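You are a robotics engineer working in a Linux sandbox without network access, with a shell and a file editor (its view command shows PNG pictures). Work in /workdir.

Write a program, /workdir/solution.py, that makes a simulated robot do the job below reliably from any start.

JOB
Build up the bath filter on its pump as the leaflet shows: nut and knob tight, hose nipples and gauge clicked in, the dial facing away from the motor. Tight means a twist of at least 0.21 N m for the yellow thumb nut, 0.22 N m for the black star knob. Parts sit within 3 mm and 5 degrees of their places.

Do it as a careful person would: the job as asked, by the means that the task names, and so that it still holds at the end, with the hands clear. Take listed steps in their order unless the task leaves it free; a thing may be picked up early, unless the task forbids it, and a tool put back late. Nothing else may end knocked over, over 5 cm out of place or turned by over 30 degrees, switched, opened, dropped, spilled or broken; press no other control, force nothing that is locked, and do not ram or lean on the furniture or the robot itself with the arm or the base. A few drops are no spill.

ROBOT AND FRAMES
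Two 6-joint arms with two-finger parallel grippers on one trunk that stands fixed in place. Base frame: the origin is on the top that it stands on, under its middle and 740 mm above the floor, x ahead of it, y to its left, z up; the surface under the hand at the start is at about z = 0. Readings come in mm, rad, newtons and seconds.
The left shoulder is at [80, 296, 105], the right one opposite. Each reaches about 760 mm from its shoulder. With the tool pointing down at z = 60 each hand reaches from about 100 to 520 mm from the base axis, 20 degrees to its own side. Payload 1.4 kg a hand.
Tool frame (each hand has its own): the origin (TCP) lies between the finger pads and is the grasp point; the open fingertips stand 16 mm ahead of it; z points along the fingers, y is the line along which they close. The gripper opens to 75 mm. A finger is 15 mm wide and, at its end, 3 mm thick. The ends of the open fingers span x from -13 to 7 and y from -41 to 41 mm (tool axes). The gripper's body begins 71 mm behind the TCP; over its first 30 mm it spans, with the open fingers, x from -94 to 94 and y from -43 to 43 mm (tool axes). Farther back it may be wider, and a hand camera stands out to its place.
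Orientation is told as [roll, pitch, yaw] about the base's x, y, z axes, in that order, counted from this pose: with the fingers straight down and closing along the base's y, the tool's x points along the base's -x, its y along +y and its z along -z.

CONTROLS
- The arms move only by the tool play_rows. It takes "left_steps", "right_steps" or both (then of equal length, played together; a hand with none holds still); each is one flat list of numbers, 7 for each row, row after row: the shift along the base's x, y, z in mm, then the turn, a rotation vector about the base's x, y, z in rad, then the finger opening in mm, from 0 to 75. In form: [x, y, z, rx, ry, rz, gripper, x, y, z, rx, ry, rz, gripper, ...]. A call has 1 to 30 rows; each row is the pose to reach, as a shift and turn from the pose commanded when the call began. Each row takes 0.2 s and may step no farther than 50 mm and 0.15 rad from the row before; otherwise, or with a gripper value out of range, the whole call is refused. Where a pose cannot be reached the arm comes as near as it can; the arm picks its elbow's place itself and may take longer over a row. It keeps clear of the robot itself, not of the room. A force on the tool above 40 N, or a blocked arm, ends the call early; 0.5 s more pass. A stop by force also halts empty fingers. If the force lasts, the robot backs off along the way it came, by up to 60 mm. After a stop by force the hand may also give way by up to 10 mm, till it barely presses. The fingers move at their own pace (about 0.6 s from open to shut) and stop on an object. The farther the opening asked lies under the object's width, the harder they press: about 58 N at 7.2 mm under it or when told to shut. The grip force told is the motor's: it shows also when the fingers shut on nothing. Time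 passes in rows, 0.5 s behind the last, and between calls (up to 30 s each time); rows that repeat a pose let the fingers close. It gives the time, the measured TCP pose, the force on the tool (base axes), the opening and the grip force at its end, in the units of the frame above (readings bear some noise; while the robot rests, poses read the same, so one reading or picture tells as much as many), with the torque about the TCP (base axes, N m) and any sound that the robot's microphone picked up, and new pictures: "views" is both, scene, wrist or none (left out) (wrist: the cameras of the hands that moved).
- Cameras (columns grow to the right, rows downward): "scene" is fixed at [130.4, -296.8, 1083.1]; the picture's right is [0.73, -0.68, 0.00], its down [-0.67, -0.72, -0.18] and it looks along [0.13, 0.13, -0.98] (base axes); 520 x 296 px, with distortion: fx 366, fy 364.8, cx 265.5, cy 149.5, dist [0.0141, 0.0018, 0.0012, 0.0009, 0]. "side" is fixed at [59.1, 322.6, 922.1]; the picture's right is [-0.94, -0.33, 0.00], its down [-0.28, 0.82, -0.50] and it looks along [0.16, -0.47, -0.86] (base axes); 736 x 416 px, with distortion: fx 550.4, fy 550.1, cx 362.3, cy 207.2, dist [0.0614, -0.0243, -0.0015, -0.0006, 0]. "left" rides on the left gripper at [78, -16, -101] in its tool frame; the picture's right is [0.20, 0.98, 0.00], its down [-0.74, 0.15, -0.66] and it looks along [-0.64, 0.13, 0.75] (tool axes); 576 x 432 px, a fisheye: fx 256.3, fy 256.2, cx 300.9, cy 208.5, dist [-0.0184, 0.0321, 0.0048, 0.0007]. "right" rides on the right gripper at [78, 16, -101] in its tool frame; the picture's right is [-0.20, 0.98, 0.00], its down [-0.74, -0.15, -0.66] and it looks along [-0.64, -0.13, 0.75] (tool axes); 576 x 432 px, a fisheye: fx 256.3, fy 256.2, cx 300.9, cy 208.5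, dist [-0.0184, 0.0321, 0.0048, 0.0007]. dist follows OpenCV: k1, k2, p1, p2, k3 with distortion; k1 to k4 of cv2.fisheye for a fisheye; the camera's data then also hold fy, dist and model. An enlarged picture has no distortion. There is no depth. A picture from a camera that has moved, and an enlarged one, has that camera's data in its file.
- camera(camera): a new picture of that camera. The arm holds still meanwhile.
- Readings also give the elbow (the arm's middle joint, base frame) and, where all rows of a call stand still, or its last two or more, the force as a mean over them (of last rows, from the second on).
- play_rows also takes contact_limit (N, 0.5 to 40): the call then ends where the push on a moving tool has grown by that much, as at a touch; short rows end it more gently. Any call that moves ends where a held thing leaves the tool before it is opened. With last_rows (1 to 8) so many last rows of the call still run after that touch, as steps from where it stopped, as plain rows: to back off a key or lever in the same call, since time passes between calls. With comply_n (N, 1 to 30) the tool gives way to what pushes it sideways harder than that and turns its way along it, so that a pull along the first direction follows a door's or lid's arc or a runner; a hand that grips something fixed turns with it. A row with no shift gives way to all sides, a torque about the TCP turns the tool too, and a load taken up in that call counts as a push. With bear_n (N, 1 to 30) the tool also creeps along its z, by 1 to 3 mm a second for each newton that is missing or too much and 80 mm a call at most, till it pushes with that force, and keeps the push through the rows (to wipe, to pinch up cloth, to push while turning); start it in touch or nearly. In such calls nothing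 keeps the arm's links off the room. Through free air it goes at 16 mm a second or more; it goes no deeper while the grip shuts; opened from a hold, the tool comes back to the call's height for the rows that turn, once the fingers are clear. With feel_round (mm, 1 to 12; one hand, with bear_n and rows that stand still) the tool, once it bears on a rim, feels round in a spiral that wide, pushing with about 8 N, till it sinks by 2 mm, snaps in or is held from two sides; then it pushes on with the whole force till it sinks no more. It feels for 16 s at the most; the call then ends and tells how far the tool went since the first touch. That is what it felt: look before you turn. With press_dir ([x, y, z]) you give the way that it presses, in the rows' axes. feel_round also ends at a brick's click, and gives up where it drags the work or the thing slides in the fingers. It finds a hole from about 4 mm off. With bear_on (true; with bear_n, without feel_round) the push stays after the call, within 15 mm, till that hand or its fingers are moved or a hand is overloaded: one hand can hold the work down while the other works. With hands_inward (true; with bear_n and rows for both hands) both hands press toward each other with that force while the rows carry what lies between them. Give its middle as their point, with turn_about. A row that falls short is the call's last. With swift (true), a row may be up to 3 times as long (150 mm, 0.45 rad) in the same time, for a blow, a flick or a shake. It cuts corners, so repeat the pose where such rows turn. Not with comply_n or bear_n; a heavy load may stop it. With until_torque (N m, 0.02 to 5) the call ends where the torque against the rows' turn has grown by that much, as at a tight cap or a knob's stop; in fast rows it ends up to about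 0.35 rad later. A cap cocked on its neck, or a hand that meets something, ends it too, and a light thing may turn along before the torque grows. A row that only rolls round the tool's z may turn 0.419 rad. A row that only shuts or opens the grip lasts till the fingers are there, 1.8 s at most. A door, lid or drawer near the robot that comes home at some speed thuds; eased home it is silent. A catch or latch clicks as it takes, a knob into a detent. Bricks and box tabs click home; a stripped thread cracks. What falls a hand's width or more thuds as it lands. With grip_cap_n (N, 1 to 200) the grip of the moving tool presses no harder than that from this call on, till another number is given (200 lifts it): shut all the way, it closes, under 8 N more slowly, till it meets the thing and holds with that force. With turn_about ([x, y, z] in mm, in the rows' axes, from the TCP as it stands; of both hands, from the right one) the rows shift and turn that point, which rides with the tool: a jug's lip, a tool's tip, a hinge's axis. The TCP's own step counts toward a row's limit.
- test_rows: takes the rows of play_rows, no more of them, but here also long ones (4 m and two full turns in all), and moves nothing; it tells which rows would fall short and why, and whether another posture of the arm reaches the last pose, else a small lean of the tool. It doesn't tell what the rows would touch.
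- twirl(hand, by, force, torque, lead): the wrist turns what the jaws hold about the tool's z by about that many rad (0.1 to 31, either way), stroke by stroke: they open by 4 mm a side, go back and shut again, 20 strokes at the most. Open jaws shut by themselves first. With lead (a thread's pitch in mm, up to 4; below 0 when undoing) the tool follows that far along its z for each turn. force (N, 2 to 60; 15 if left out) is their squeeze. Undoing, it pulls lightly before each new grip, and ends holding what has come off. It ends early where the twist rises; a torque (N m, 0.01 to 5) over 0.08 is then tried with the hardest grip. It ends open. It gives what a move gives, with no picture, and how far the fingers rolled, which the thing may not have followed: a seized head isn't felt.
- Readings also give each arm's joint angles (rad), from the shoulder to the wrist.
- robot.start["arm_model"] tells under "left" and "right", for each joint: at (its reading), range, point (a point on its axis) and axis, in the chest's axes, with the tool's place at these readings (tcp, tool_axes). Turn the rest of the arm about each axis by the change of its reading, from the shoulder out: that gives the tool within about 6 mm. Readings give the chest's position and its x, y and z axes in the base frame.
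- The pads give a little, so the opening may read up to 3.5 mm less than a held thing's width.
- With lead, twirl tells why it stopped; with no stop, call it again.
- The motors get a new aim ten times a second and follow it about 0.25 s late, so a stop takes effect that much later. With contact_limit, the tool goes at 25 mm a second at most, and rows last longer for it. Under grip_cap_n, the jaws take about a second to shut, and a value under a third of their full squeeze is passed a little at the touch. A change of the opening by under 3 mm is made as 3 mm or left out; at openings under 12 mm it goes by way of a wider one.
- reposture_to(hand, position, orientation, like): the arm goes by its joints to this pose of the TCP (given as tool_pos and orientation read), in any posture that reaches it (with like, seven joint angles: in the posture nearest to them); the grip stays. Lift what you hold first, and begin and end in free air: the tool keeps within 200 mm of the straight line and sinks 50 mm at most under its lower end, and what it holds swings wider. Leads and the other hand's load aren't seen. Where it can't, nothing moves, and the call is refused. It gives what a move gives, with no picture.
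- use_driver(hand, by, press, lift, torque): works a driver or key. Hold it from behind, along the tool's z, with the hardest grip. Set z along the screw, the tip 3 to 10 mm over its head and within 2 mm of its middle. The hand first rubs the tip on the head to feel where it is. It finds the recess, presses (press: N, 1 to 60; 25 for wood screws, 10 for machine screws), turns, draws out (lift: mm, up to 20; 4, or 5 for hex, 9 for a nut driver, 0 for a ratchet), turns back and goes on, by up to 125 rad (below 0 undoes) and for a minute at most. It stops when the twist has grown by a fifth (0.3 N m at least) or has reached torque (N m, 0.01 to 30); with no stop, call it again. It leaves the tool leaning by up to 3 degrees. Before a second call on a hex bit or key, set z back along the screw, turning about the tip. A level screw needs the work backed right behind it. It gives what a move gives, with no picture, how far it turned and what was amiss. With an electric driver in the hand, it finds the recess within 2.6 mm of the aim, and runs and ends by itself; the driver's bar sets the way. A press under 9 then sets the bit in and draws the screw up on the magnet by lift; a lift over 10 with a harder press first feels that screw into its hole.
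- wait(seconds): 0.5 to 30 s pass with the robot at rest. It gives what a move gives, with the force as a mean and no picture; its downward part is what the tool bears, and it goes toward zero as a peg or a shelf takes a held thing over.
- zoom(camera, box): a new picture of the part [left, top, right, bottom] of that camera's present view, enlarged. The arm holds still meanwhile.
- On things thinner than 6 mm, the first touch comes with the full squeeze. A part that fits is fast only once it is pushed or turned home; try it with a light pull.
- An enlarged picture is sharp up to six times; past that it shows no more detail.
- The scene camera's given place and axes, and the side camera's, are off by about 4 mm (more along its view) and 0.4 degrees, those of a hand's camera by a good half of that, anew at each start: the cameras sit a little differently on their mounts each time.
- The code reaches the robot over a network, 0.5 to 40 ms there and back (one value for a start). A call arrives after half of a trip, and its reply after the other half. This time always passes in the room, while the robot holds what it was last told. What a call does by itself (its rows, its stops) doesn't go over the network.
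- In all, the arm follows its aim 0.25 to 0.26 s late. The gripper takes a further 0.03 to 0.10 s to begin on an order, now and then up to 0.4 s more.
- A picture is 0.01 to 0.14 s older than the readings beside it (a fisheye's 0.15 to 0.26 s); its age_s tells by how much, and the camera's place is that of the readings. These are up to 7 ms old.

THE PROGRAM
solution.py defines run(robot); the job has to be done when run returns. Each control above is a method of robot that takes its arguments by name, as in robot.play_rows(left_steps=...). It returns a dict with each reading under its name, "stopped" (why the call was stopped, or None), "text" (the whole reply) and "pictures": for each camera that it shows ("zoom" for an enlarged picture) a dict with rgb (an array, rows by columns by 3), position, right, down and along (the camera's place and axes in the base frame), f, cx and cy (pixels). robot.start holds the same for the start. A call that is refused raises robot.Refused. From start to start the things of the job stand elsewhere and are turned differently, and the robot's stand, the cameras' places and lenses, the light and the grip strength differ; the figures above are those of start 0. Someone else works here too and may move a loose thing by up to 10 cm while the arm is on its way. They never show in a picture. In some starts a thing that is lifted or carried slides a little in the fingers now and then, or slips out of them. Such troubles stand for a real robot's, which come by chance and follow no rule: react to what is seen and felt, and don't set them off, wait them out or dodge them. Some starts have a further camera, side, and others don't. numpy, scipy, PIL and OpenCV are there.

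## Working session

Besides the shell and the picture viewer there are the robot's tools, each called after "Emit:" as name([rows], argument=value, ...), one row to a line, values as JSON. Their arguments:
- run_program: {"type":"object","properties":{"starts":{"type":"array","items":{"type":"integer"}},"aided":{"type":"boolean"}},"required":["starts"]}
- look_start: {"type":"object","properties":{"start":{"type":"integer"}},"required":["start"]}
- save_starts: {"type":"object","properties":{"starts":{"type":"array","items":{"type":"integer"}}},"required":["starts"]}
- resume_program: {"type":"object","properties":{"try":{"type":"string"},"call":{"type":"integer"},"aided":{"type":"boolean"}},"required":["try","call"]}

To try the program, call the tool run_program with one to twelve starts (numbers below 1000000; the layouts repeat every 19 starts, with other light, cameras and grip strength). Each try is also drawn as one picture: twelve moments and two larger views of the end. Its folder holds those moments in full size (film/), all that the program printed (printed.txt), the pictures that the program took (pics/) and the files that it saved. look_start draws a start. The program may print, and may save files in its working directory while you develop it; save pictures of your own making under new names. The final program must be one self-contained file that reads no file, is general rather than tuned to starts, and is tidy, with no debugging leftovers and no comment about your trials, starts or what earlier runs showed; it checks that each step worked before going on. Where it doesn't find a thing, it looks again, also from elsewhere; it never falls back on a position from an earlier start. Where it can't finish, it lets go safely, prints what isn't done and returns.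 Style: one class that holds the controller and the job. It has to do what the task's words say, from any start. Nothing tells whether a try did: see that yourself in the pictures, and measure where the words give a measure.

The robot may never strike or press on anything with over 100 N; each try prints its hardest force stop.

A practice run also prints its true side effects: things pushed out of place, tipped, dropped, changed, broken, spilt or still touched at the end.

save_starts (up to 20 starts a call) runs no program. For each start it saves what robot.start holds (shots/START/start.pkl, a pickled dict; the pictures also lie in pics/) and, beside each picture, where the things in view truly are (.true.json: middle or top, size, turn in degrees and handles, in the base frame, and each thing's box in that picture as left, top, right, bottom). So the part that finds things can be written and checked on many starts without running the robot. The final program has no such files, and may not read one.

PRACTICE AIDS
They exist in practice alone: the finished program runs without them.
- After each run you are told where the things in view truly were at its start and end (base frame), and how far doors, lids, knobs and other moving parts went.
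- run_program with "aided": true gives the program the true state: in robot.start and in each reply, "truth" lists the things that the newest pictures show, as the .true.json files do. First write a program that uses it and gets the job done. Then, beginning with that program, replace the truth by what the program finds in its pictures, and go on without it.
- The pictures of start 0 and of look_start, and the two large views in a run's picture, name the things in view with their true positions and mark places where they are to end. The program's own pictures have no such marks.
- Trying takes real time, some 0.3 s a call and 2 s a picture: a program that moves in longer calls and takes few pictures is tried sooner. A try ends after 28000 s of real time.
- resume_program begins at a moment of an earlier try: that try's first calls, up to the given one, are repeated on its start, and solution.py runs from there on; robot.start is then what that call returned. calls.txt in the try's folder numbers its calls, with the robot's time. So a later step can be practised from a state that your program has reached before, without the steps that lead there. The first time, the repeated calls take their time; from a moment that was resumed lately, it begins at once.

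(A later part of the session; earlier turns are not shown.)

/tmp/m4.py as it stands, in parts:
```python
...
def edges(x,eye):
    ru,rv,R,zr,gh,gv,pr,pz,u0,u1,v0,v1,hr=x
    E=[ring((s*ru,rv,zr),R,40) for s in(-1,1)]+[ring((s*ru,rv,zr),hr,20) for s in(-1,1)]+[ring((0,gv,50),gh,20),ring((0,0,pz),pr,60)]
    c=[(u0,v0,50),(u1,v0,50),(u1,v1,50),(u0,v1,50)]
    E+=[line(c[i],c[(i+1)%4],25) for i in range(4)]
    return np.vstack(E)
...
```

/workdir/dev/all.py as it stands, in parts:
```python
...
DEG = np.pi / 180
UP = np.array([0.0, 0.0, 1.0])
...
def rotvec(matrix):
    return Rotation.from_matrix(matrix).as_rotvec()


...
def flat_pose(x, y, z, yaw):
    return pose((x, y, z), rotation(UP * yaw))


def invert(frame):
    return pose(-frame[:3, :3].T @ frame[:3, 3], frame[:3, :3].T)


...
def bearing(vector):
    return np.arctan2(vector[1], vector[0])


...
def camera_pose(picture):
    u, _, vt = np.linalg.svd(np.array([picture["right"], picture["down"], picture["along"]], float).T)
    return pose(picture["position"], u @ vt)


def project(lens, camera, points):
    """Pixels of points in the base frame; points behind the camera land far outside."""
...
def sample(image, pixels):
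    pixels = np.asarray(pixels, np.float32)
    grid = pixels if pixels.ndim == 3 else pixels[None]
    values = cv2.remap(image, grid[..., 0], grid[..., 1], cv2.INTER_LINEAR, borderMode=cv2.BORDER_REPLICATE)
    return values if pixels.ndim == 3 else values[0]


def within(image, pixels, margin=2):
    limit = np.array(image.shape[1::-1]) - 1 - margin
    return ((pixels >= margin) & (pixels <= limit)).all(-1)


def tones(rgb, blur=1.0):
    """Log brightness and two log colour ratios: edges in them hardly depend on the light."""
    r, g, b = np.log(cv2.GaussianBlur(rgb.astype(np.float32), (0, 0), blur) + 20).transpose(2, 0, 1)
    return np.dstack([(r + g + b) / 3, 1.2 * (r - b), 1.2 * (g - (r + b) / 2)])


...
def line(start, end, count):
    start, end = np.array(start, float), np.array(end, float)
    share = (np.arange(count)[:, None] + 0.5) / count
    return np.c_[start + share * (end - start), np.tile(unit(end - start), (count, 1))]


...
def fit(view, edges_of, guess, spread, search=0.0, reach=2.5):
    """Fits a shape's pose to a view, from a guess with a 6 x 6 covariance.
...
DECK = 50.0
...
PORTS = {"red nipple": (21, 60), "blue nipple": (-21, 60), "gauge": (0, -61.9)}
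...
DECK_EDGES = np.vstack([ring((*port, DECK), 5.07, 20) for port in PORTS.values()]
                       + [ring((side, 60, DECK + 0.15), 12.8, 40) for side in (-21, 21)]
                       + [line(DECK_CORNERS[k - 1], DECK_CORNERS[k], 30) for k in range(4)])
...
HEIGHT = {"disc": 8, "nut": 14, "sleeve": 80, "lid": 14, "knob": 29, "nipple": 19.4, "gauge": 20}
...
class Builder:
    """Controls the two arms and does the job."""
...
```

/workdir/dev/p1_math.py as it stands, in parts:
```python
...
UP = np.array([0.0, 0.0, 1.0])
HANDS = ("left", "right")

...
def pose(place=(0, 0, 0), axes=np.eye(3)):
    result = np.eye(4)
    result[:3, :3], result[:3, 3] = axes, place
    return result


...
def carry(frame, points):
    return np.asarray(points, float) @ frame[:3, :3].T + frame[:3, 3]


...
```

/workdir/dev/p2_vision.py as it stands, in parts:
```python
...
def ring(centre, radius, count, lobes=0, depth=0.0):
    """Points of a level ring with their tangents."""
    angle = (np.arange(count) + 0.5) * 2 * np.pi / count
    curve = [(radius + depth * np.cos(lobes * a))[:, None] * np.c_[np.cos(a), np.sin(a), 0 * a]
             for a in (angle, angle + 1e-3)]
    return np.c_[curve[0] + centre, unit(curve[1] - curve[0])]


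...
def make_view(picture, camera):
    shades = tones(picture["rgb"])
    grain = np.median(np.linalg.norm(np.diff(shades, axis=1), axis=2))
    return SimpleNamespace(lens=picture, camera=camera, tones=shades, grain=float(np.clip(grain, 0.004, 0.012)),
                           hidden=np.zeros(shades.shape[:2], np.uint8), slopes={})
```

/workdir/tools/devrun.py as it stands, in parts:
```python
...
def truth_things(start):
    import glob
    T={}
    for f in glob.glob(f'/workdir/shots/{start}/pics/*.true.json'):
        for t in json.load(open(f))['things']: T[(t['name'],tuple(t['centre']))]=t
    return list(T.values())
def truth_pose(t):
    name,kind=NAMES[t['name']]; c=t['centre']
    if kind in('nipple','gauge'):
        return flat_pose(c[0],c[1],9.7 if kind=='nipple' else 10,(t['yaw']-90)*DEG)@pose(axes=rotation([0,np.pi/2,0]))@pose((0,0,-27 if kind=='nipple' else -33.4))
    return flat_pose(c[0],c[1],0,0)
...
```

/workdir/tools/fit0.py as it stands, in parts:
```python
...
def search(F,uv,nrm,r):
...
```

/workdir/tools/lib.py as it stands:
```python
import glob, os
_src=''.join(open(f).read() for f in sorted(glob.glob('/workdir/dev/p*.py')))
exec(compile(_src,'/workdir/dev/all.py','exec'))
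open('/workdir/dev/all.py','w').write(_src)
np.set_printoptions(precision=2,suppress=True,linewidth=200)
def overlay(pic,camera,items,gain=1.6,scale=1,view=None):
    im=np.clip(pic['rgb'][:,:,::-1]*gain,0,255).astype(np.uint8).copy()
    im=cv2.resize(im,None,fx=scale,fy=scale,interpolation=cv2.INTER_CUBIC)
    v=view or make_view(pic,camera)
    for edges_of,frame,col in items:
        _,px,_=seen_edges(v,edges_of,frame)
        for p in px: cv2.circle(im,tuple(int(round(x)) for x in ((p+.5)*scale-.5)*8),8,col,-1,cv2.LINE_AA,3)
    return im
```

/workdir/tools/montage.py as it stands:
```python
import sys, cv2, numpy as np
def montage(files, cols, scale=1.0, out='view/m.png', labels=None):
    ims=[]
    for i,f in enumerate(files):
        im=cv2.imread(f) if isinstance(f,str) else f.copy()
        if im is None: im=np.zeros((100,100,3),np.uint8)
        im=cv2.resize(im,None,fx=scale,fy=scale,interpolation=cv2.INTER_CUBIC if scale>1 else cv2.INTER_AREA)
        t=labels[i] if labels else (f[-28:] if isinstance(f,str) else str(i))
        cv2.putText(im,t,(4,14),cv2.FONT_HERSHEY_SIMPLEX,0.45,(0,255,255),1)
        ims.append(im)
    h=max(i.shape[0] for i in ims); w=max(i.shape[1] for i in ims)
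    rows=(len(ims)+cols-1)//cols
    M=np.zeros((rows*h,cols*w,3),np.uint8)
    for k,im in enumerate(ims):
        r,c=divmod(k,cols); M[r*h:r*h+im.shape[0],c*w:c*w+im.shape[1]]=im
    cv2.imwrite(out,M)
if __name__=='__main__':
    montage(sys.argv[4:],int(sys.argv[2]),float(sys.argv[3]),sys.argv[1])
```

```bash
cd /workdir; cat > tools/surv.py <<'E'
from devrun import *
import glob,re
def runs():
    return sorted(glob.glob('/workdir/runs/*/survey.pkl'),key=lambda f:(int(re.search(r'start(\d+)',f).group(1)),f))
def load(f):
    s=int(re.search(r'start(\d+)',f).group(1)); D=pickle.load(open(f,'rb'))
    T={(t['name'],tuple(t['centre'])):t for t in truth_things(s%19)}
    for d in D:
        tr=d['truth']; tr=tr['things'] if isinstance(tr,dict) else tr
        for t in tr or []: T[(t['name'],tuple(t['centre']))]=t
    return s,D,list(T.values())
def ortho(pics,z,mm=1.5,x=(-200,850),y=(-850,800)):
    X,Y=np.meshgrid(np.arange(x[1],x[0],-mm),np.arange(y[1],y[0],-mm),indexing='ij')
    P=np.c_[X.ravel(),Y.ravel(),np.full(X.size,z)]; out=np.zeros(X.shape+(3,),np.uint8)
    for p in pics:
        px=project(p,camera_pose(p),P).reshape(X.shape+(2,)); m=within(p['rgb'][...,0],px,0)
        out[m]=sample(p['rgb'],px)[m]
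    return out
E
cat > /tmp/s1.py <<'E'
import sys; sys.path.insert(0,'/workdir/tools')
from surv import *
from montage import montage
ims=[];lab=[]
for f in runs():
    s,D,T=load(f)
    if s in (0,4,7,11):
        d=[d for d in D if d['swing']==0][0]; ims.append(ortho(d['tiles'],8)[:,:,::-1]); lab.append(str(s))
montage(ims,2,0.9,'/workdir/view/m.png',lab)
E
export OMP_NUM_THREADS=1 OPENBLAS_NUM_THREADS=1; python3 /tmp/s1.py
```

```text
(no output)
```

View /workdir/view/m.png

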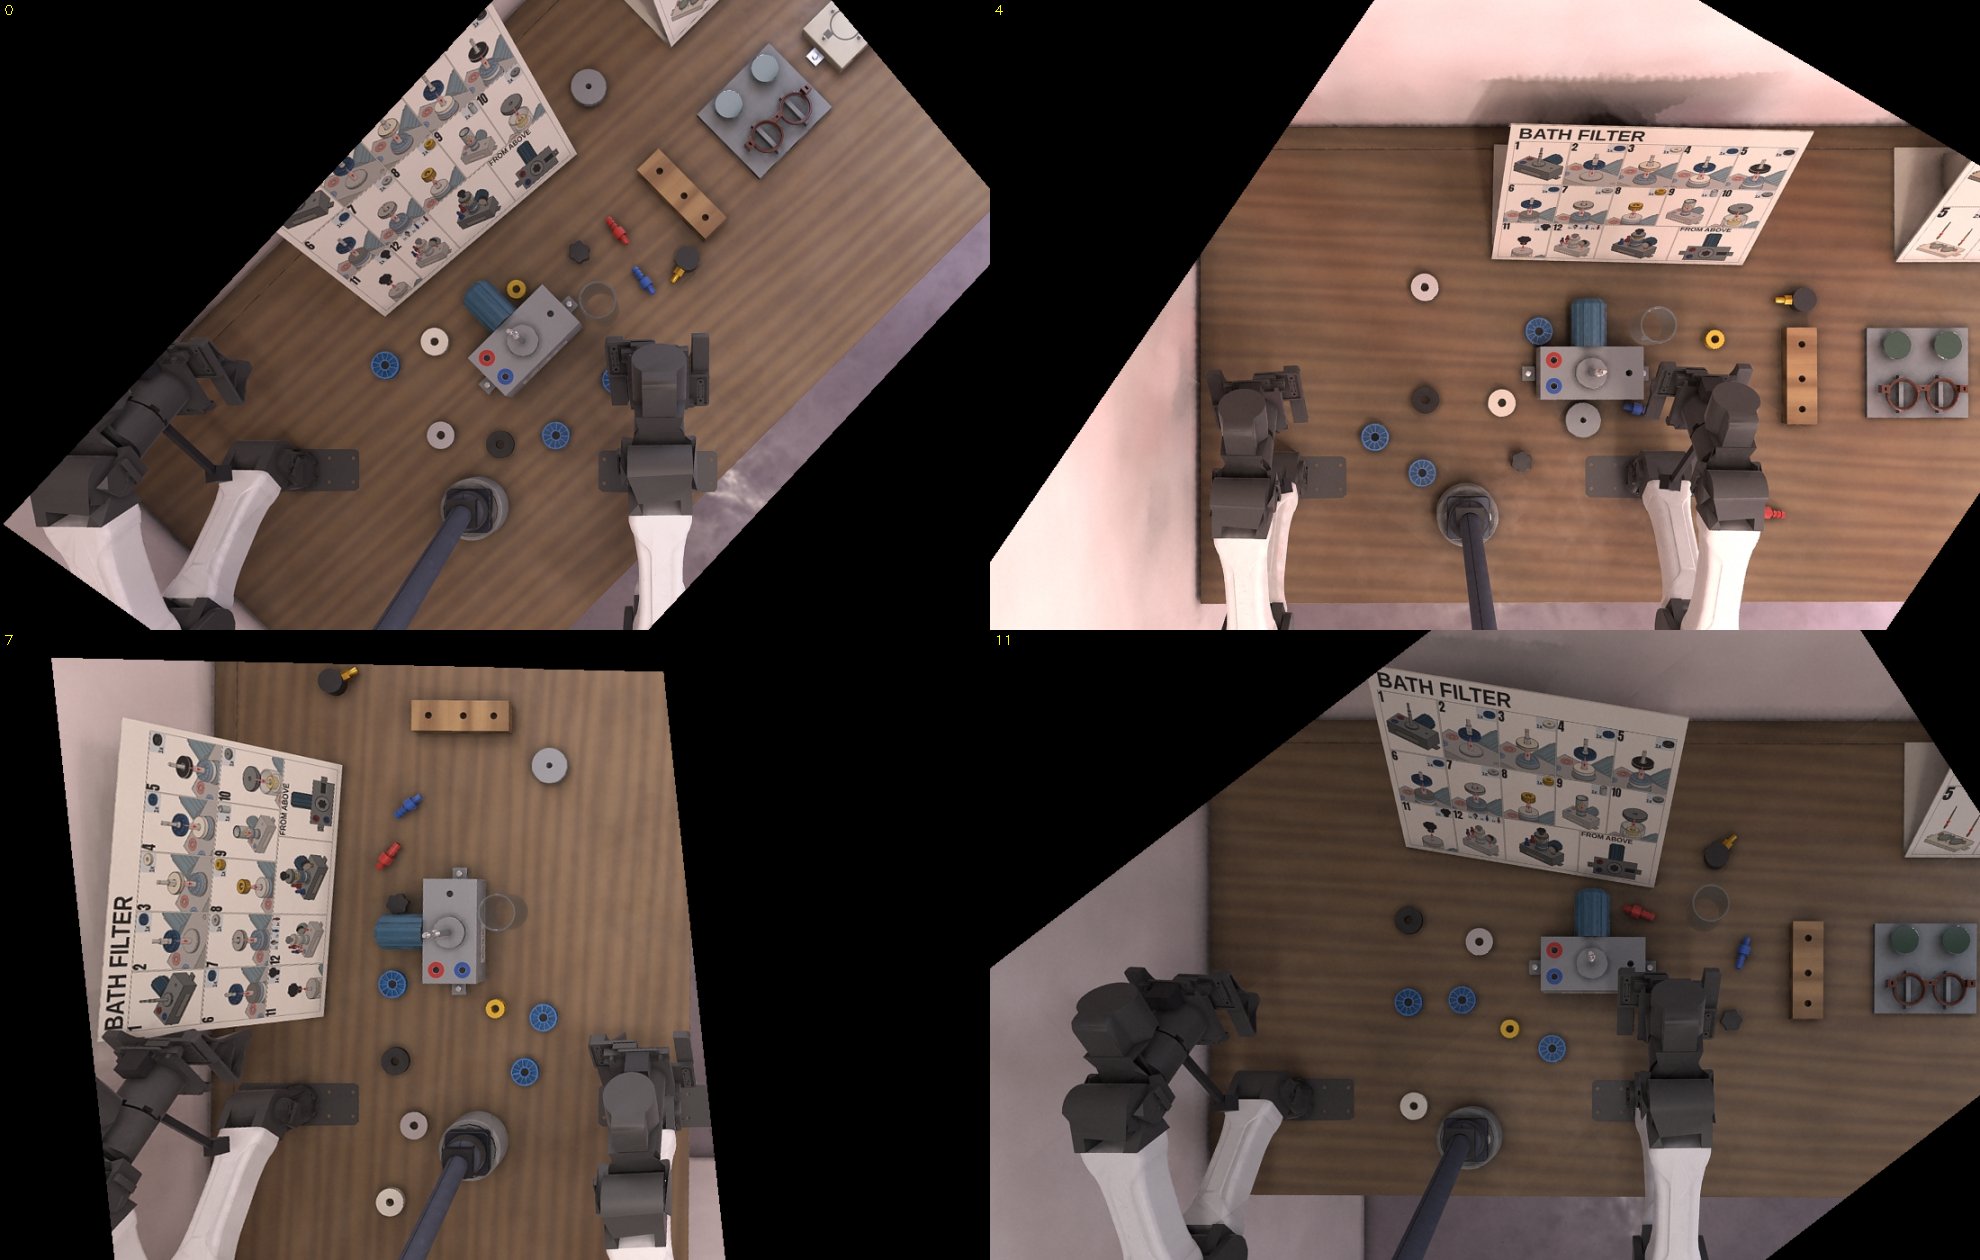

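```bash
cd /workdir; cat >> dev/p2_vision.py <<'E'


def plan_view(shots, low, high):
    """Joins pictures (with their camera poses) from one place into a view straight down on a piece of the bench."""
    eye = shots[0][1][:3, 3]
    camera = pose(eye, np.diag([1.0, -1.0, -1.0]))
    x, y = np.meshgrid(np.arange(low[0], high[0], PLAN_STEP), np.arange(high[1], low[1], -PLAN_STEP))
    rgb, hidden = np.zeros(x.shape + (3,), np.uint8), np.ones(x.shape, np.uint8)
    for picture, place in shots:
        pixels = project(picture, place, np.c_[x.ravel(), y.ravel(), np.zeros(x.size)]).reshape(x.shape + (2,))
        shown = within(picture["rgb"], pixels, 0)
        rgb[shown], hidden[shown] = sample(picture["rgb"], pixels)[shown], 0
    view = make_view({"rgb": rgb, "f": eye[2] / PLAN_STEP, "cx": (eye[0] - low[0]) / PLAN_STEP,
                      "cy": (high[1] - eye[1]) / PLAN_STEP}, camera)
    view.hidden = cv2.dilate(hidden, np.ones((5, 5), np.uint8))
    return view


def unproject(view, pixel, height):
    """The point at that height which a pixel of a plan view shows."""
    lens, eye = view.lens, view.camera[:3, 3]
    return eye + np.array([pixel[0] - lens["cx"], lens["cy"] - pixel[1], -lens["f"]]) * (eye[2] - height) / lens["f"]


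def peaks(score, least, apart, most=40):
    """The pixels at which a score is highest within its surroundings, the best first."""
    rows, columns = np.nonzero((score >= ndimage.maximum_filter(score, 2 * int(apart) + 1)) & (score > least))
    return np.c_[columns, rows][np.argsort(-score[rows, columns])[:most]]
E
sed -i 's/^HANDS = ("left", "right")/HANDS = ("left", "right")\nPLAN_STEP = 1.5/' dev/p1_math.py
cat >> tools/surv.py <<'E'
def pv(d): return plan_view([(p,camera_pose(p)) for p in d['tiles']],(-200,-900),(850,900))
class R: pass
def builder(s,d=None):
    r=R(); r.start=pickle.load(open(f'/workdir/shots/{s%19}/start.pkl','rb')); b=Builder(r)
    if d: b.state.update(d['state'])
    return b
E
cat > /tmp/s2.py <<'E'
import sys; sys.path.insert(0,'/workdir/tools')
from surv import *
import lib, devrun; fit=devrun._fit
from montage import montage
import collections
ST=collections.defaultdict(list); ims=[];lab=[]
for f in runs():
    s,D,T=load(f)
    if '018_start2' in f: continue
    d=[d for d in D if d['swing']==0][0]; v=pv(d); t=v.tones
    small=cv2.resize(t,None,fx=.125,fy=.125,interpolation=cv2.INTER_AREA)
    def at(p): return sample(t,project(v.lens,v.camera,p))
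    parts=[x for x in T if x['name'] in NAMES]
    bench=np.median(np.vstack([at(ring(np.r_[x['centre'][:2],0],55,24)[:,:3]) for x in parts]),0)
    print(s,'bench',bench,'grain %.4f'%v.grain)
    for x in parts:
        nm,kind=NAMES[x['name']]; c=np.r_[x['centre'][:2],HEIGHT[kind]]
        if kind=='gauge': c=carry(truth_pose(x),(-10,0,46.9))
        loc=np.median(at(ring(np.r_[x['centre'][:2],0],55,24)[:,:3]),0)
        r={'disc':15,'nut':11,'lid':17,'knob':6,'gauge':6,'nipple':3,'sleeve':15}[kind]
        face=np.median(at(ring(c,r,24)[:,:3]),0)
        ST[nm].append(np.r_[s,face-bench,face[0]-loc[0]])
        if nm in('white disc','steel plate'):
            px=project(v.lens,v.camera,c)[0].astype(int); ims.append(v.lens['rgb'][px[1]-26:px[1]+26,px[0]-26:px[0]+26,::-1].copy()); lab.append(f'{s}{nm[0]}')
for k,a in ST.items():
    a=np.array(a); print(k,'p10',np.percentile(a[:,1:],10,0),'med',np.median(a[:,1:],0),'p90',np.percentile(a[:,1:],90,0))
o=np.argsort([l[-1] for l in lab],kind='stable')
montage([ims[i] for i in o],14,2.6,'/workdir/view/m.png',[lab[i] for i in o])
E
export OMP_NUM_THREADS=1 OPENBLAS_NUM_THREADS=1; time python3 /tmp/s2.py
```

```text
0 bench [ 4.61  0.47 -0.04] grain 0.0040
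1 bench [ 4.61  0.64 -0.05] grain 0.0070
2 bench [ 4.34  0.6  -0.04] grain 0.0067
3 bench [ 4.73  0.43 -0.03] grain 0.0055
4 bench [ 4.75  0.54 -0.05] grain 0.0050
5 bench [ 4.51  0.44 -0.04] grain 0.0051
6 bench [ 4.56  0.57 -0.01] grain 0.0043
7 bench [ 4.67  0.47 -0.02] grain 0.0040
8 bench [ 4.66  0.53 -0.03] grain 0.0087
9 bench [ 4.49  0.43 -0.03] grain 0.0058
10 bench [ 4.44  0.53 -0.01] grain 0.0040
11 bench [ 4.39  0.39 -0.02] grain 0.0061
12 bench [ 4.57  0.41 -0.01] grain 0.0046
13 bench [ 4.47  0.5  -0.03] grain 0.0061
blue grid p10 [-0.25 -1.2  -0.02 -0.18] med [-0.07 -1.01 -0.01 -0.04] p90 [ 0.03 -0.38  0.01  0.04]
white disc p10 [-0.04 -0.28 -0.    0.01] med [ 0.62 -0.25  0.    0.65] p90 [ 0.68 -0.19  0.01  0.72]
carbon disc p10 [-0.43 -0.35 -0.02 -0.41] med [-0.39 -0.33 -0.01 -0.38] p90 [-0.35 -0.1  -0.   -0.32]
steel plate p10 [-0.14 -0.35 -0.03 -0.09] med [ 0.48 -0.31 -0.02  0.49] p90 [ 0.59 -0.13 -0.01  0.55]
sleeve p10 [-0.13 -0.29 -0.01 -0.16] med [-0.05 -0.17 -0.   -0.05] p90 [-0.01 -0.03  0.01 -0.01]
lid p10 [-0.19 -0.45 -0.02 -0.09] med [ 0.36 -0.41 -0.01  0.34] p90 [ 0.44 -0.36 -0.01  0.38]
nut p10 [-0.24 -0.15  0.02 -0.17] med [-0.13  0.44  0.19 -0.05] p90 [0.45 0.69 0.32 0.29]
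knob p10 [-0.3  -0.39 -0.02 -0.36] med [-0.2  -0.37 -0.01 -0.26] p90 [-0.1  -0.35 -0.01 -0.14]
red nipple p10 [-0.23  0.02 -0.48 -0.26] med [-0.1   0.41 -0.33 -0.15] p90 [ 0.09  0.67 -0.04 -0.06]
blue nipple p10 [-0.21 -1.32 -0.13 -0.24] med [-0.02 -1.19 -0.12 -0.07] p90 [ 0.07 -0.4  -0.04  0.03]
gauge p10 [-0.39 -0.43 -0.03 -0.38] med [-0.25 -0.39 -0.02 -0.31] p90 [-0.15 -0.35 -0.02 -0.27]
real	0m19.650s
user	0m18.856s
sys	0m2.073s
```

View /workdir/view/m.png

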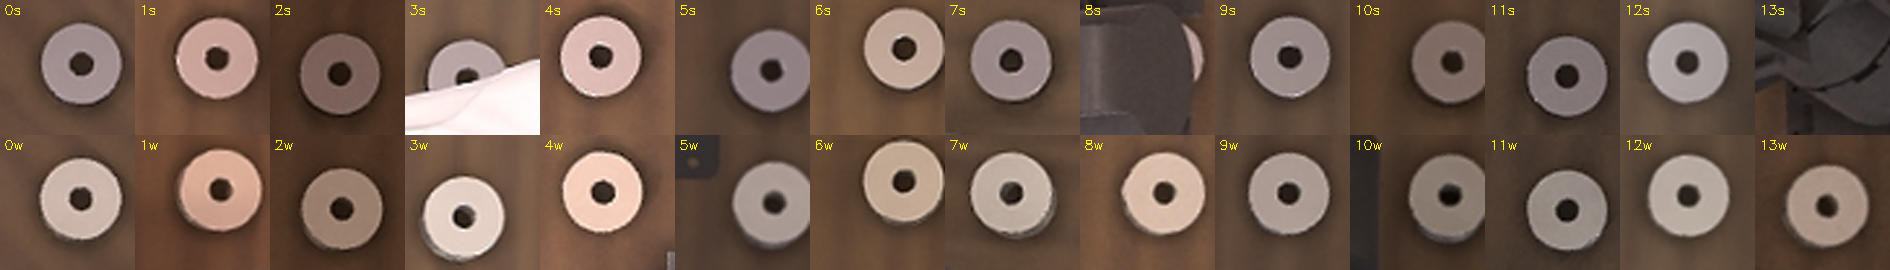

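```bash
cd /workdir; cat > dev/p4b_find.py <<'E'


# Finding things in a view straight down

def colour_maps(view):
    """How well each pixel has each of the parts' colours, judged against the bench's own colour."""
    near = project(view.lens, view.camera, [(x, y, 0) for x in range(60, 480, 12) for y in range(-480, 400, 12)])
    near = near[within(view.hidden, near) & (sample(view.hidden, near) == 0)]
    seen = sample(view.tones, near)
    view.bench = np.median(seen[seen[:, 1] >= np.percentile(seen[:, 1], 40)], 0)
    light, warm, green = np.moveaxis(view.tones - view.bench, -1, 0)

    def over(value, soft):
        return np.clip(0.5 + value / soft, 0, 1)

    grey = over(-warm - 0.12, 0.12) * over(warm + 0.62, 0.15)
    return {"red": over(-green - 0.17, 0.15), "yellow": over(green - 0.1, 0.1), "blue": over(-warm - 0.68, 0.3),
            "light": grey * over(light + 0.12, 0.2), "dark": grey * over(0.1 - light, 0.2), "clear": 1 + 0 * light}


def edge_maps(view):
    """The doubled direction of the edge at each pixel, as two maps that fade where there is none."""
    dy, dx = np.gradient(view.tones, axis=(0, 1))
    xx, xy, yy = (dx * dx).sum(2), (dx * dy).sum(2), (dy * dy).sum(2)
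    weight = (view.hidden == 0) / (xx + yy + 0.02 ** 2)
    return np.float32((xx - yy) * weight), np.float32(2 * xy * weight)


def gathered(view, image, points, weights):
    """At each pixel, the weighted mean of an image over points that are laid round it."""
    eye = view.camera[:3, 3]
    offsets = points[:, :2] * (1, -1) * view.lens["f"] / (eye[2] - points[:, 2:3])
    half = int(np.abs(offsets).max()) + 3
    kernel = np.zeros((2 * half + 1,) * 2, np.float32)
    np.add.at(kernel, tuple(np.round(offsets[:, ::-1] + half).astype(int).T), weights / len(points))
    return cv2.filter2D(np.float32(image), -1, kernel, borderType=cv2.BORDER_CONSTANT)


def edge_score(view, maps, edges):
    doubled = -2 * np.arctan2(edges[:, 4], edges[:, 3]) + np.pi
    return gathered(view, maps[0], edges, np.cos(doubled)) + gathered(view, maps[1], edges, np.sin(doubled))


def find_pump(view):
    """The pump's pose from its two rings and its deck's edges, or None."""
    colours = colour_maps(view)
    decal = np.vstack([ring(UP * DECK, radius, 24) for radius in (7, 9, 11)])
    reds, blues = ([unproject(view, pixel, DECK) for pixel in peaks(gathered(view, colours[name], decal, 1), 0.4, 8)]
                   for name in ("red", "blue"))
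    guesses = [flat_pose(*(red + blue)[:2] / 2, 0, bearing(red - blue)) @ pose((0, -60, 0))
               for red in reds for blue in blues if abs(np.linalg.norm(red - blue) - 42) < 6]
    fits = [fit(view, lambda eye: DECK_EDGES, guess, np.diag([4, 4, 0.1, 1e-3, 1e-3, 0.07]) ** 2, reach=7)
            for guess in guesses]
    return max((each for each in fits if each.support > 0.45), key=lambda each: each.support, default=None)
E
cat > /tmp/s3.py <<'E'
import sys; sys.path.insert(0,'/workdir/tools')
from surv import *
import lib, devrun; lib.fit=fit=devrun._fit
from montage import montage
ims=[];lab=[]
for f in runs():
    s,D,T=load(f)
    if '018_start2' in f: continue
    for d in D:
        v=pv(d); p=find_pump(v)
        print(s,d['swing'],v.bench,None if p is None else (p.pose[:2,3],round(np.degrees(bearing(p.pose[:3,0])),1),round(p.support,2),p.count))
E
export OMP_NUM_THREADS=1 OPENBLAS_NUM_THREADS=1; time python3 /tmp/s3.py | sed 's/np.float64//;s/array//'
```

```text
0 0 [ 4.58  0.48 -0.04] None
0 1.3 [ 4.57  0.48 -0.04] None
1 0 [ 4.68  0.64 -0.05] None
1 1.3 [ 4.66  0.63 -0.06] None
2 None [ 4.28  0.64 -0.03] None
2 0 [ 4.29  0.64 -0.03] None
3 None [ 4.79  0.43 -0.03] None
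3 0 [ 4.83  0.42 -0.03] None
4 None [ 4.72  0.55 -0.05] None
4 0 [ 4.73  0.56 -0.05] None
5 None [ 4.48  0.46 -0.03] (([ 296.53, -199.91]), (-0.2), 0.67, 260)
5 0 [ 4.48  0.47 -0.03] None
6 None [ 4.56  0.6  -0.  ] None
6 0 [ 4.57  0.6  -0.  ] None
7 None [ 4.62  0.46 -0.02] None
7 0 [ 4.68  0.47 -0.02] None
8 None [ 4.7   0.54 -0.03] None
8 0 [ 4.7   0.54 -0.03] None
9 None [ 4.41  0.46 -0.03] None
9 0 [ 4.43  0.46 -0.03] None
10 None [ 4.5   0.53 -0.01] None
10 0 [ 4.52  0.53 -0.01] None
11 None [ 4.36  0.41 -0.02] None
11 0 [ 4.38  0.42 -0.02] None
12 None [ 4.54  0.43 -0.01] None
12 0 [ 4.55  0.44 -0.01] None
13 None [ 4.54  0.52 -0.02] None
13 0 [ 4.56  0.51 -0.02] None
real	0m51.163s
user	0m49.475s
sys	0m4.351s
```

```bash
cd /workdir; cat > /tmp/s4.py <<'E'
import sys; sys.path.insert(0,'/workdir/tools')
from surv import *
import lib, devrun; lib.fit=fit=devrun._fit
for f in runs()[:8]:
    s,D,T=load(f)
    if '018_start2' in f: continue
    d=[d for d in D if d['swing']==0][0]
    v=pv(d); c=colour_maps(v)
    h=[t for t in T if t['name']=='fittings holder']
    if not h: continue
    t=h[0]; P=flat_pose(*t['centre'][:2],0,(t['yaw']+90)*DEG)@pose((5,355,0))
    p=fit(v,lambda e:DECK_EDGES,P,np.diag([15,15,.1,1e-3,1e-3,.02])**2,search=25)
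    print(s,p.pose[:2,3],p.support,[np.median(sample(v.tones,project(v.lens,v.camera,carry(p.pose,ring((*PORTS[n],50),9,20)[:,:3]))),0)-v.bench for n in ('red nipple','blue nipple')])
E
export OMP_NUM_THREADS=1 OPENBLAS_NUM_THREADS=1; time python3 /tmp/s4.py | sed 's/np.float64//;s/array//g'
```

```text
0 [276.5  -79.84] 0.9884615540504456 [([ 0.04,  0.57, -0.46], dtype=float32), ([ 0.1 , -1.26, -0.13], dtype=float32)]
1 [341.31 157.97] 0.6214049458503723 [([-0.09,  0.57, -0.44], dtype=float32), ([-0.03, -1.18, -0.11], dtype=float32)]
2 [ 284.41 -202.52] 0.8278165459632874 [([ 0.01,  0.57, -0.45], dtype=float32), ([ 0.07, -1.21, -0.12], dtype=float32)]
4 [ 228.86 -192.59] 0.8846153616905212 [([ 0.  ,  0.54, -0.43], dtype=float32), ([ 0.06, -1.24, -0.11], dtype=float32)]
5 [ 295.86 -199.83] 0.6553468108177185 [([ 0.03,  0.51, -0.43], dtype=float32), ([ 0.07, -1.23, -0.13], dtype=float32)]
6 [ 344.88 -188.62] 0.8384615182876587 [([ 0.  ,  0.57, -0.45], dtype=float32), ([ 0.06, -1.24, -0.12], dtype=float32)]
7 [348.26  36.37] 0.9115384817123413 [([-0.01,  0.58, -0.46], dtype=float32), ([ 0.06, -1.29, -0.12], dtype=float32)]
real	0m14.187s
user	0m12.156s
sys	0m2.760s
```

```bash
cd /workdir; python3 - <<'E'
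s=open('dev/p4b_find.py').read()
s=s.replace('''    decal = np.vstack([ring(UP * DECK, radius, 24) for radius in (7, 9, 11)])
    reds, blues = ([unproject(view, pixel, DECK) for pixel in peaks(gathered(view, colours[name], decal, 1), 0.4, 8)]
                   for name in ("red", "blue"))''','''    decal = np.vstack([ring(UP * DECK, radius, 24) for radius in (8, 11, 2.5, 16)])
    scores = (gathered(view, colours[name], decal, np.repeat([2, 2, -1, -3], 24)) for name in ("red", "blue"))
    reds, blues = ([unproject(view, pixel, DECK) for pixel in peaks(score, 0.35, 8)] for score in scores)''')
open('dev/p4b_find.py','w').write(s)
E
export OMP_NUM_THREADS=1 OPENBLAS_NUM_THREADS=1; time python3 /tmp/s3.py | sed 's/np.float64//;s/array//' | cut -d']' -f2- | paste - -
```

```text
 (([276.53, -79.85]), (44.7), 0.98, 260)	 (([276.51, -79.84]), (44.8), 0.99, 260)
 (([341.21, 157.86]), (0.2), 0.67, 260)	 (([341.28, 156.82]), (0.4), 0.73, 260)
 (([ 284.35, -202.47]), (0.3), 0.76, 260)	 (([ 284.42, -202.53]), (0.3), 0.83, 260)
 (([280.43, 196.55]), (0.4), 0.96, 260)	 (([280.36, 196.79]), (0.6), 0.71, 260)
 (([ 228.23, -192.61]), (0.1), 0.87, 260)	 (([ 228.25, -192.62]), (0.1), 0.88, 260)
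 (([ 296.73, -199.96]), (-0.2), 0.66, 260)	 (([ 296.18, -199.77]), (-0.3), 0.7, 260)
 (([ 345.08, -188.59]), (-0.0), 0.76, 260)	 (([ 345.1 , -188.62]), (-0.1), 0.84, 260)
 (([348.25,  36.39]), (89.9), 0.93, 260)	 (([348.22,  36.24]), (89.8), 0.94, 260)
 (([340.64, 156.69]), (-0.1), 0.98, 260)	 (([340.59, 156.66]), (-0.1), 0.98, 260)
 (([ 336.38, -192.3 ]), (0.3), 0.76, 260)	 (([ 336.39, -192.31]), (0.3), 0.81, 260)
 (([349.05, 154.19]), (0.2), 0.8, 260)	 (([348.74, 154.02]), (-0.6), 0.79, 260)
 (([ 288.42, -202.73]), (-0.2), 0.85, 260)	 (([ 288.44, -202.97]), (-0.2), 0.92, 260)
 (([ 282.25, -196.39]), (-0.2), 0.73, 260)	 (([ 282.34, -194.52]), (-0.1), 0.72, 260)
 (([335.19, 150.17]), (-0.1), 0.78, 260)	 (([335.22, 150.02]), (-0.2), 0.81, 260)
real	0m57.575s
user	0m54.355s
sys	0m5.986s
```

```bash
cd /workdir; cat >> dev/p4b_find.py <<'E'


def find_leaflet(view, pump):
    """The leaflet's pose from the lower edge of its sheet, which stands behind the pump, or None."""
    paper = np.clip((view.tones[..., 0] - view.bench[0] - 0.25) / 0.15, -1, 1) * (view.hidden == 0)
    bands = ((line((4, -208, 0), (4, 208, 0), 100), 1), (line((-5, -208, 0), (-5, 208, 0), 100), -1),
             (line((4, 214, 0), (4, 270, 0), 25), -1), (line((4, -214, 0), (4, -270, 0), 25), -1))
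    points, weights = np.vstack([band for band, _ in bands]), np.hstack([[sign] * len(band) for band, sign in bands])
    window = np.zeros_like(view.hidden)
    corners = carry(pump, [(110, -250, 0), (290, -250, 0), (290, 250, 0), (110, 250, 0)])
    cv2.fillConvexPoly(window, project(view.lens, view.camera, corners).astype(np.int32), 1)
    best, frame = 0.3, None
    for yaw in bearing(pump[:3, 0]) + np.arange(-20, 20.1, 1.25) * DEG:
        score = gathered(view, paper, carry(flat_pose(0, 0, 0, yaw), points[:, :3]), weights) * window
        if score.max() > best:
            best = score.max()
            frame = flat_pose(*unproject(view, np.unravel_index(score.argmax(), score.shape)[::-1], 0), yaw)
    view.q = best
    return frame
E
cat > /tmp/s5.py <<'E'
import sys; sys.path.insert(0,'/workdir/tools')
from surv import *
import lib, devrun; lib.fit=fit=devrun._fit
from montage import montage
ims=[];lab=[];out={}
for f in runs():
    s,D,T=load(f)
    if '018_start2' in f: continue
    d=[d for d in D if d['swing']==0][0]
    v=pv(d); p=find_pump(v); L=find_leaflet(v,p.pose)
    t=[t for t in T if t['name']=='filter leaflet']
    tr=invert(L)@flat_pose(*t[0]['centre'][:2],0,(t[0]['yaw']+90)*DEG) if t else None
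    def sheet(l,n=297):
        top=np.array([np.sin(l),0,np.cos(l)])*n; a,b=np.array([0,-210,0.]),np.array([0,210,0.])
        return np.vstack([line(a,b,40),line(a,a+top,40),line(b,b+top,40),line(a+top,b+top,40)])
    g=fit(v,lambda e:sheet(27*DEG),L,np.diag([3,3,2,.003,.06,.01])**2,reach=14)
    print(s,round(v.q,2),(invert(p.pose)@L)[:2,3],round(np.degrees(bearing((invert(p.pose)@L)[:3,0])),1),'truth centre in leaflet frame',None if tr is None else (tr[:2,3],round(np.degrees(bearing(tr[:3,0])),1)),'fit',round(g.support,2),(invert(L)@g.pose)[:3,3],np.degrees(rotvec((invert(L)@g.pose)[:3,:3])))
    out[s]=(p.pose,L)
    if s in(1,4,7,13): ims.append(overlay(v.lens,v.camera,[(lambda e:sheet(27*DEG),L,(0,255,0))],1.2)); lab.append(str(s))
montage(ims,4,0.66,'/workdir/view/m.png',lab); pickle.dump(out,open('/tmp/pl.pkl','wb'))
E
export OMP_NUM_THREADS=1 OPENBLAS_NUM_THREADS=1; time python3 /tmp/s5.py | sed 's/np.float64//;s/array//'
```

```text
0 1.0 [188.65 -72.42] -3.8 truth centre in leaflet frame (([86.4 ,  1.09]), (0.0)) fit 0.89 [-2.09  0.57  2.54] [ 0.75  0.88 -0.39]
1 1.0 [176.13 104.08] 0.0 truth centre in leaflet frame None fit 0.66 [-1.14  0.76  1.99] [-0.05 -1.98  0.3 ]
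2 1.0 [202.7   18.29] 1.3 truth centre in leaflet frame (([95.05,  0.35]), (-0.6)) fit 0.67 [ 1.11 -2.62  0.63] [-0.08  0.57 -0.16]
3 0.95 [181.34  18.8 ] -1.2 truth centre in leaflet frame (([97.47,  3.6 ]), (-0.4)) fit 1.0 [-1.21  1.49  1.08] [-0.17  2.82  0.12]
4 1.0 [185.12 -53.84] -1.2 truth centre in leaflet frame (([101.67,  -8.03]), (0.1)) fit 0.7 [ 0.95  1.23 -0.47] [-0.22 -0.59 -0.26]
5 1.0 [193.8    4.38] 2.5 truth centre in leaflet frame (([80.11,  1.46]), (0.8)) fit 0.6 [-0.55 -4.44  1.42] [ 0.03 -0.52  0.23]
6 1.0 [201.96 -23.9 ] -1.2 truth centre in leaflet frame (([ 83.31, -11.99]), (0.4)) fit 0.67 [ 0.39 -3.39  0.2 ] [ 0.16 -1.1  -0.25]
7 1.0 [216.03 -67.45] -3.8 truth centre in leaflet frame (([88.24, -0.39]), (-0.0)) fit 0.63 [-3.83 -1.11  2.4 ] [-0.58 -0.04 -0.6 ]
8 1.0 [192.78  85.14] 2.5 truth centre in leaflet frame None fit 0.69 [ 0.86 -4.17  0.3 ] [-0.08 -0.27  0.14]
9 1.0 [189.33 -51.7 ] 0.0 truth centre in leaflet frame (([89.95, -9.48]), (-1.3)) fit 0.68 [-1.06 -1.08  1.09] [-0.07 -0.28 -0.78]
10 1.0 [199.68   8.63] -0.0 truth centre in leaflet frame None fit 0.86 [-2.95 -4.42  3.87] [ 0.48  0.86 -0.42]
11 0.93 [168.15 106.13] -8.7 truth centre in leaflet frame (([89.03,  0.39]), (-0.0)) fit 0.74 [-0.18 -1.8   0.75] [-0.11  1.24 -0.46]
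12 1.0 [200.13  19.27] 2.5 truth centre in leaflet frame (([92.44, -3.42]), (-0.4)) fit 0.98 [-5.42  2.31  5.99] [ 0.05  1.96 -0.42]
13 0.98 [193.79  -0.82] 0.0 truth centre in leaflet frame None fit 1.0 [-2.39  0.89  4.16] [0.07 2.18 0.08]
real	1m38.748s
user	1m32.668s
sys	0m7.472s
```

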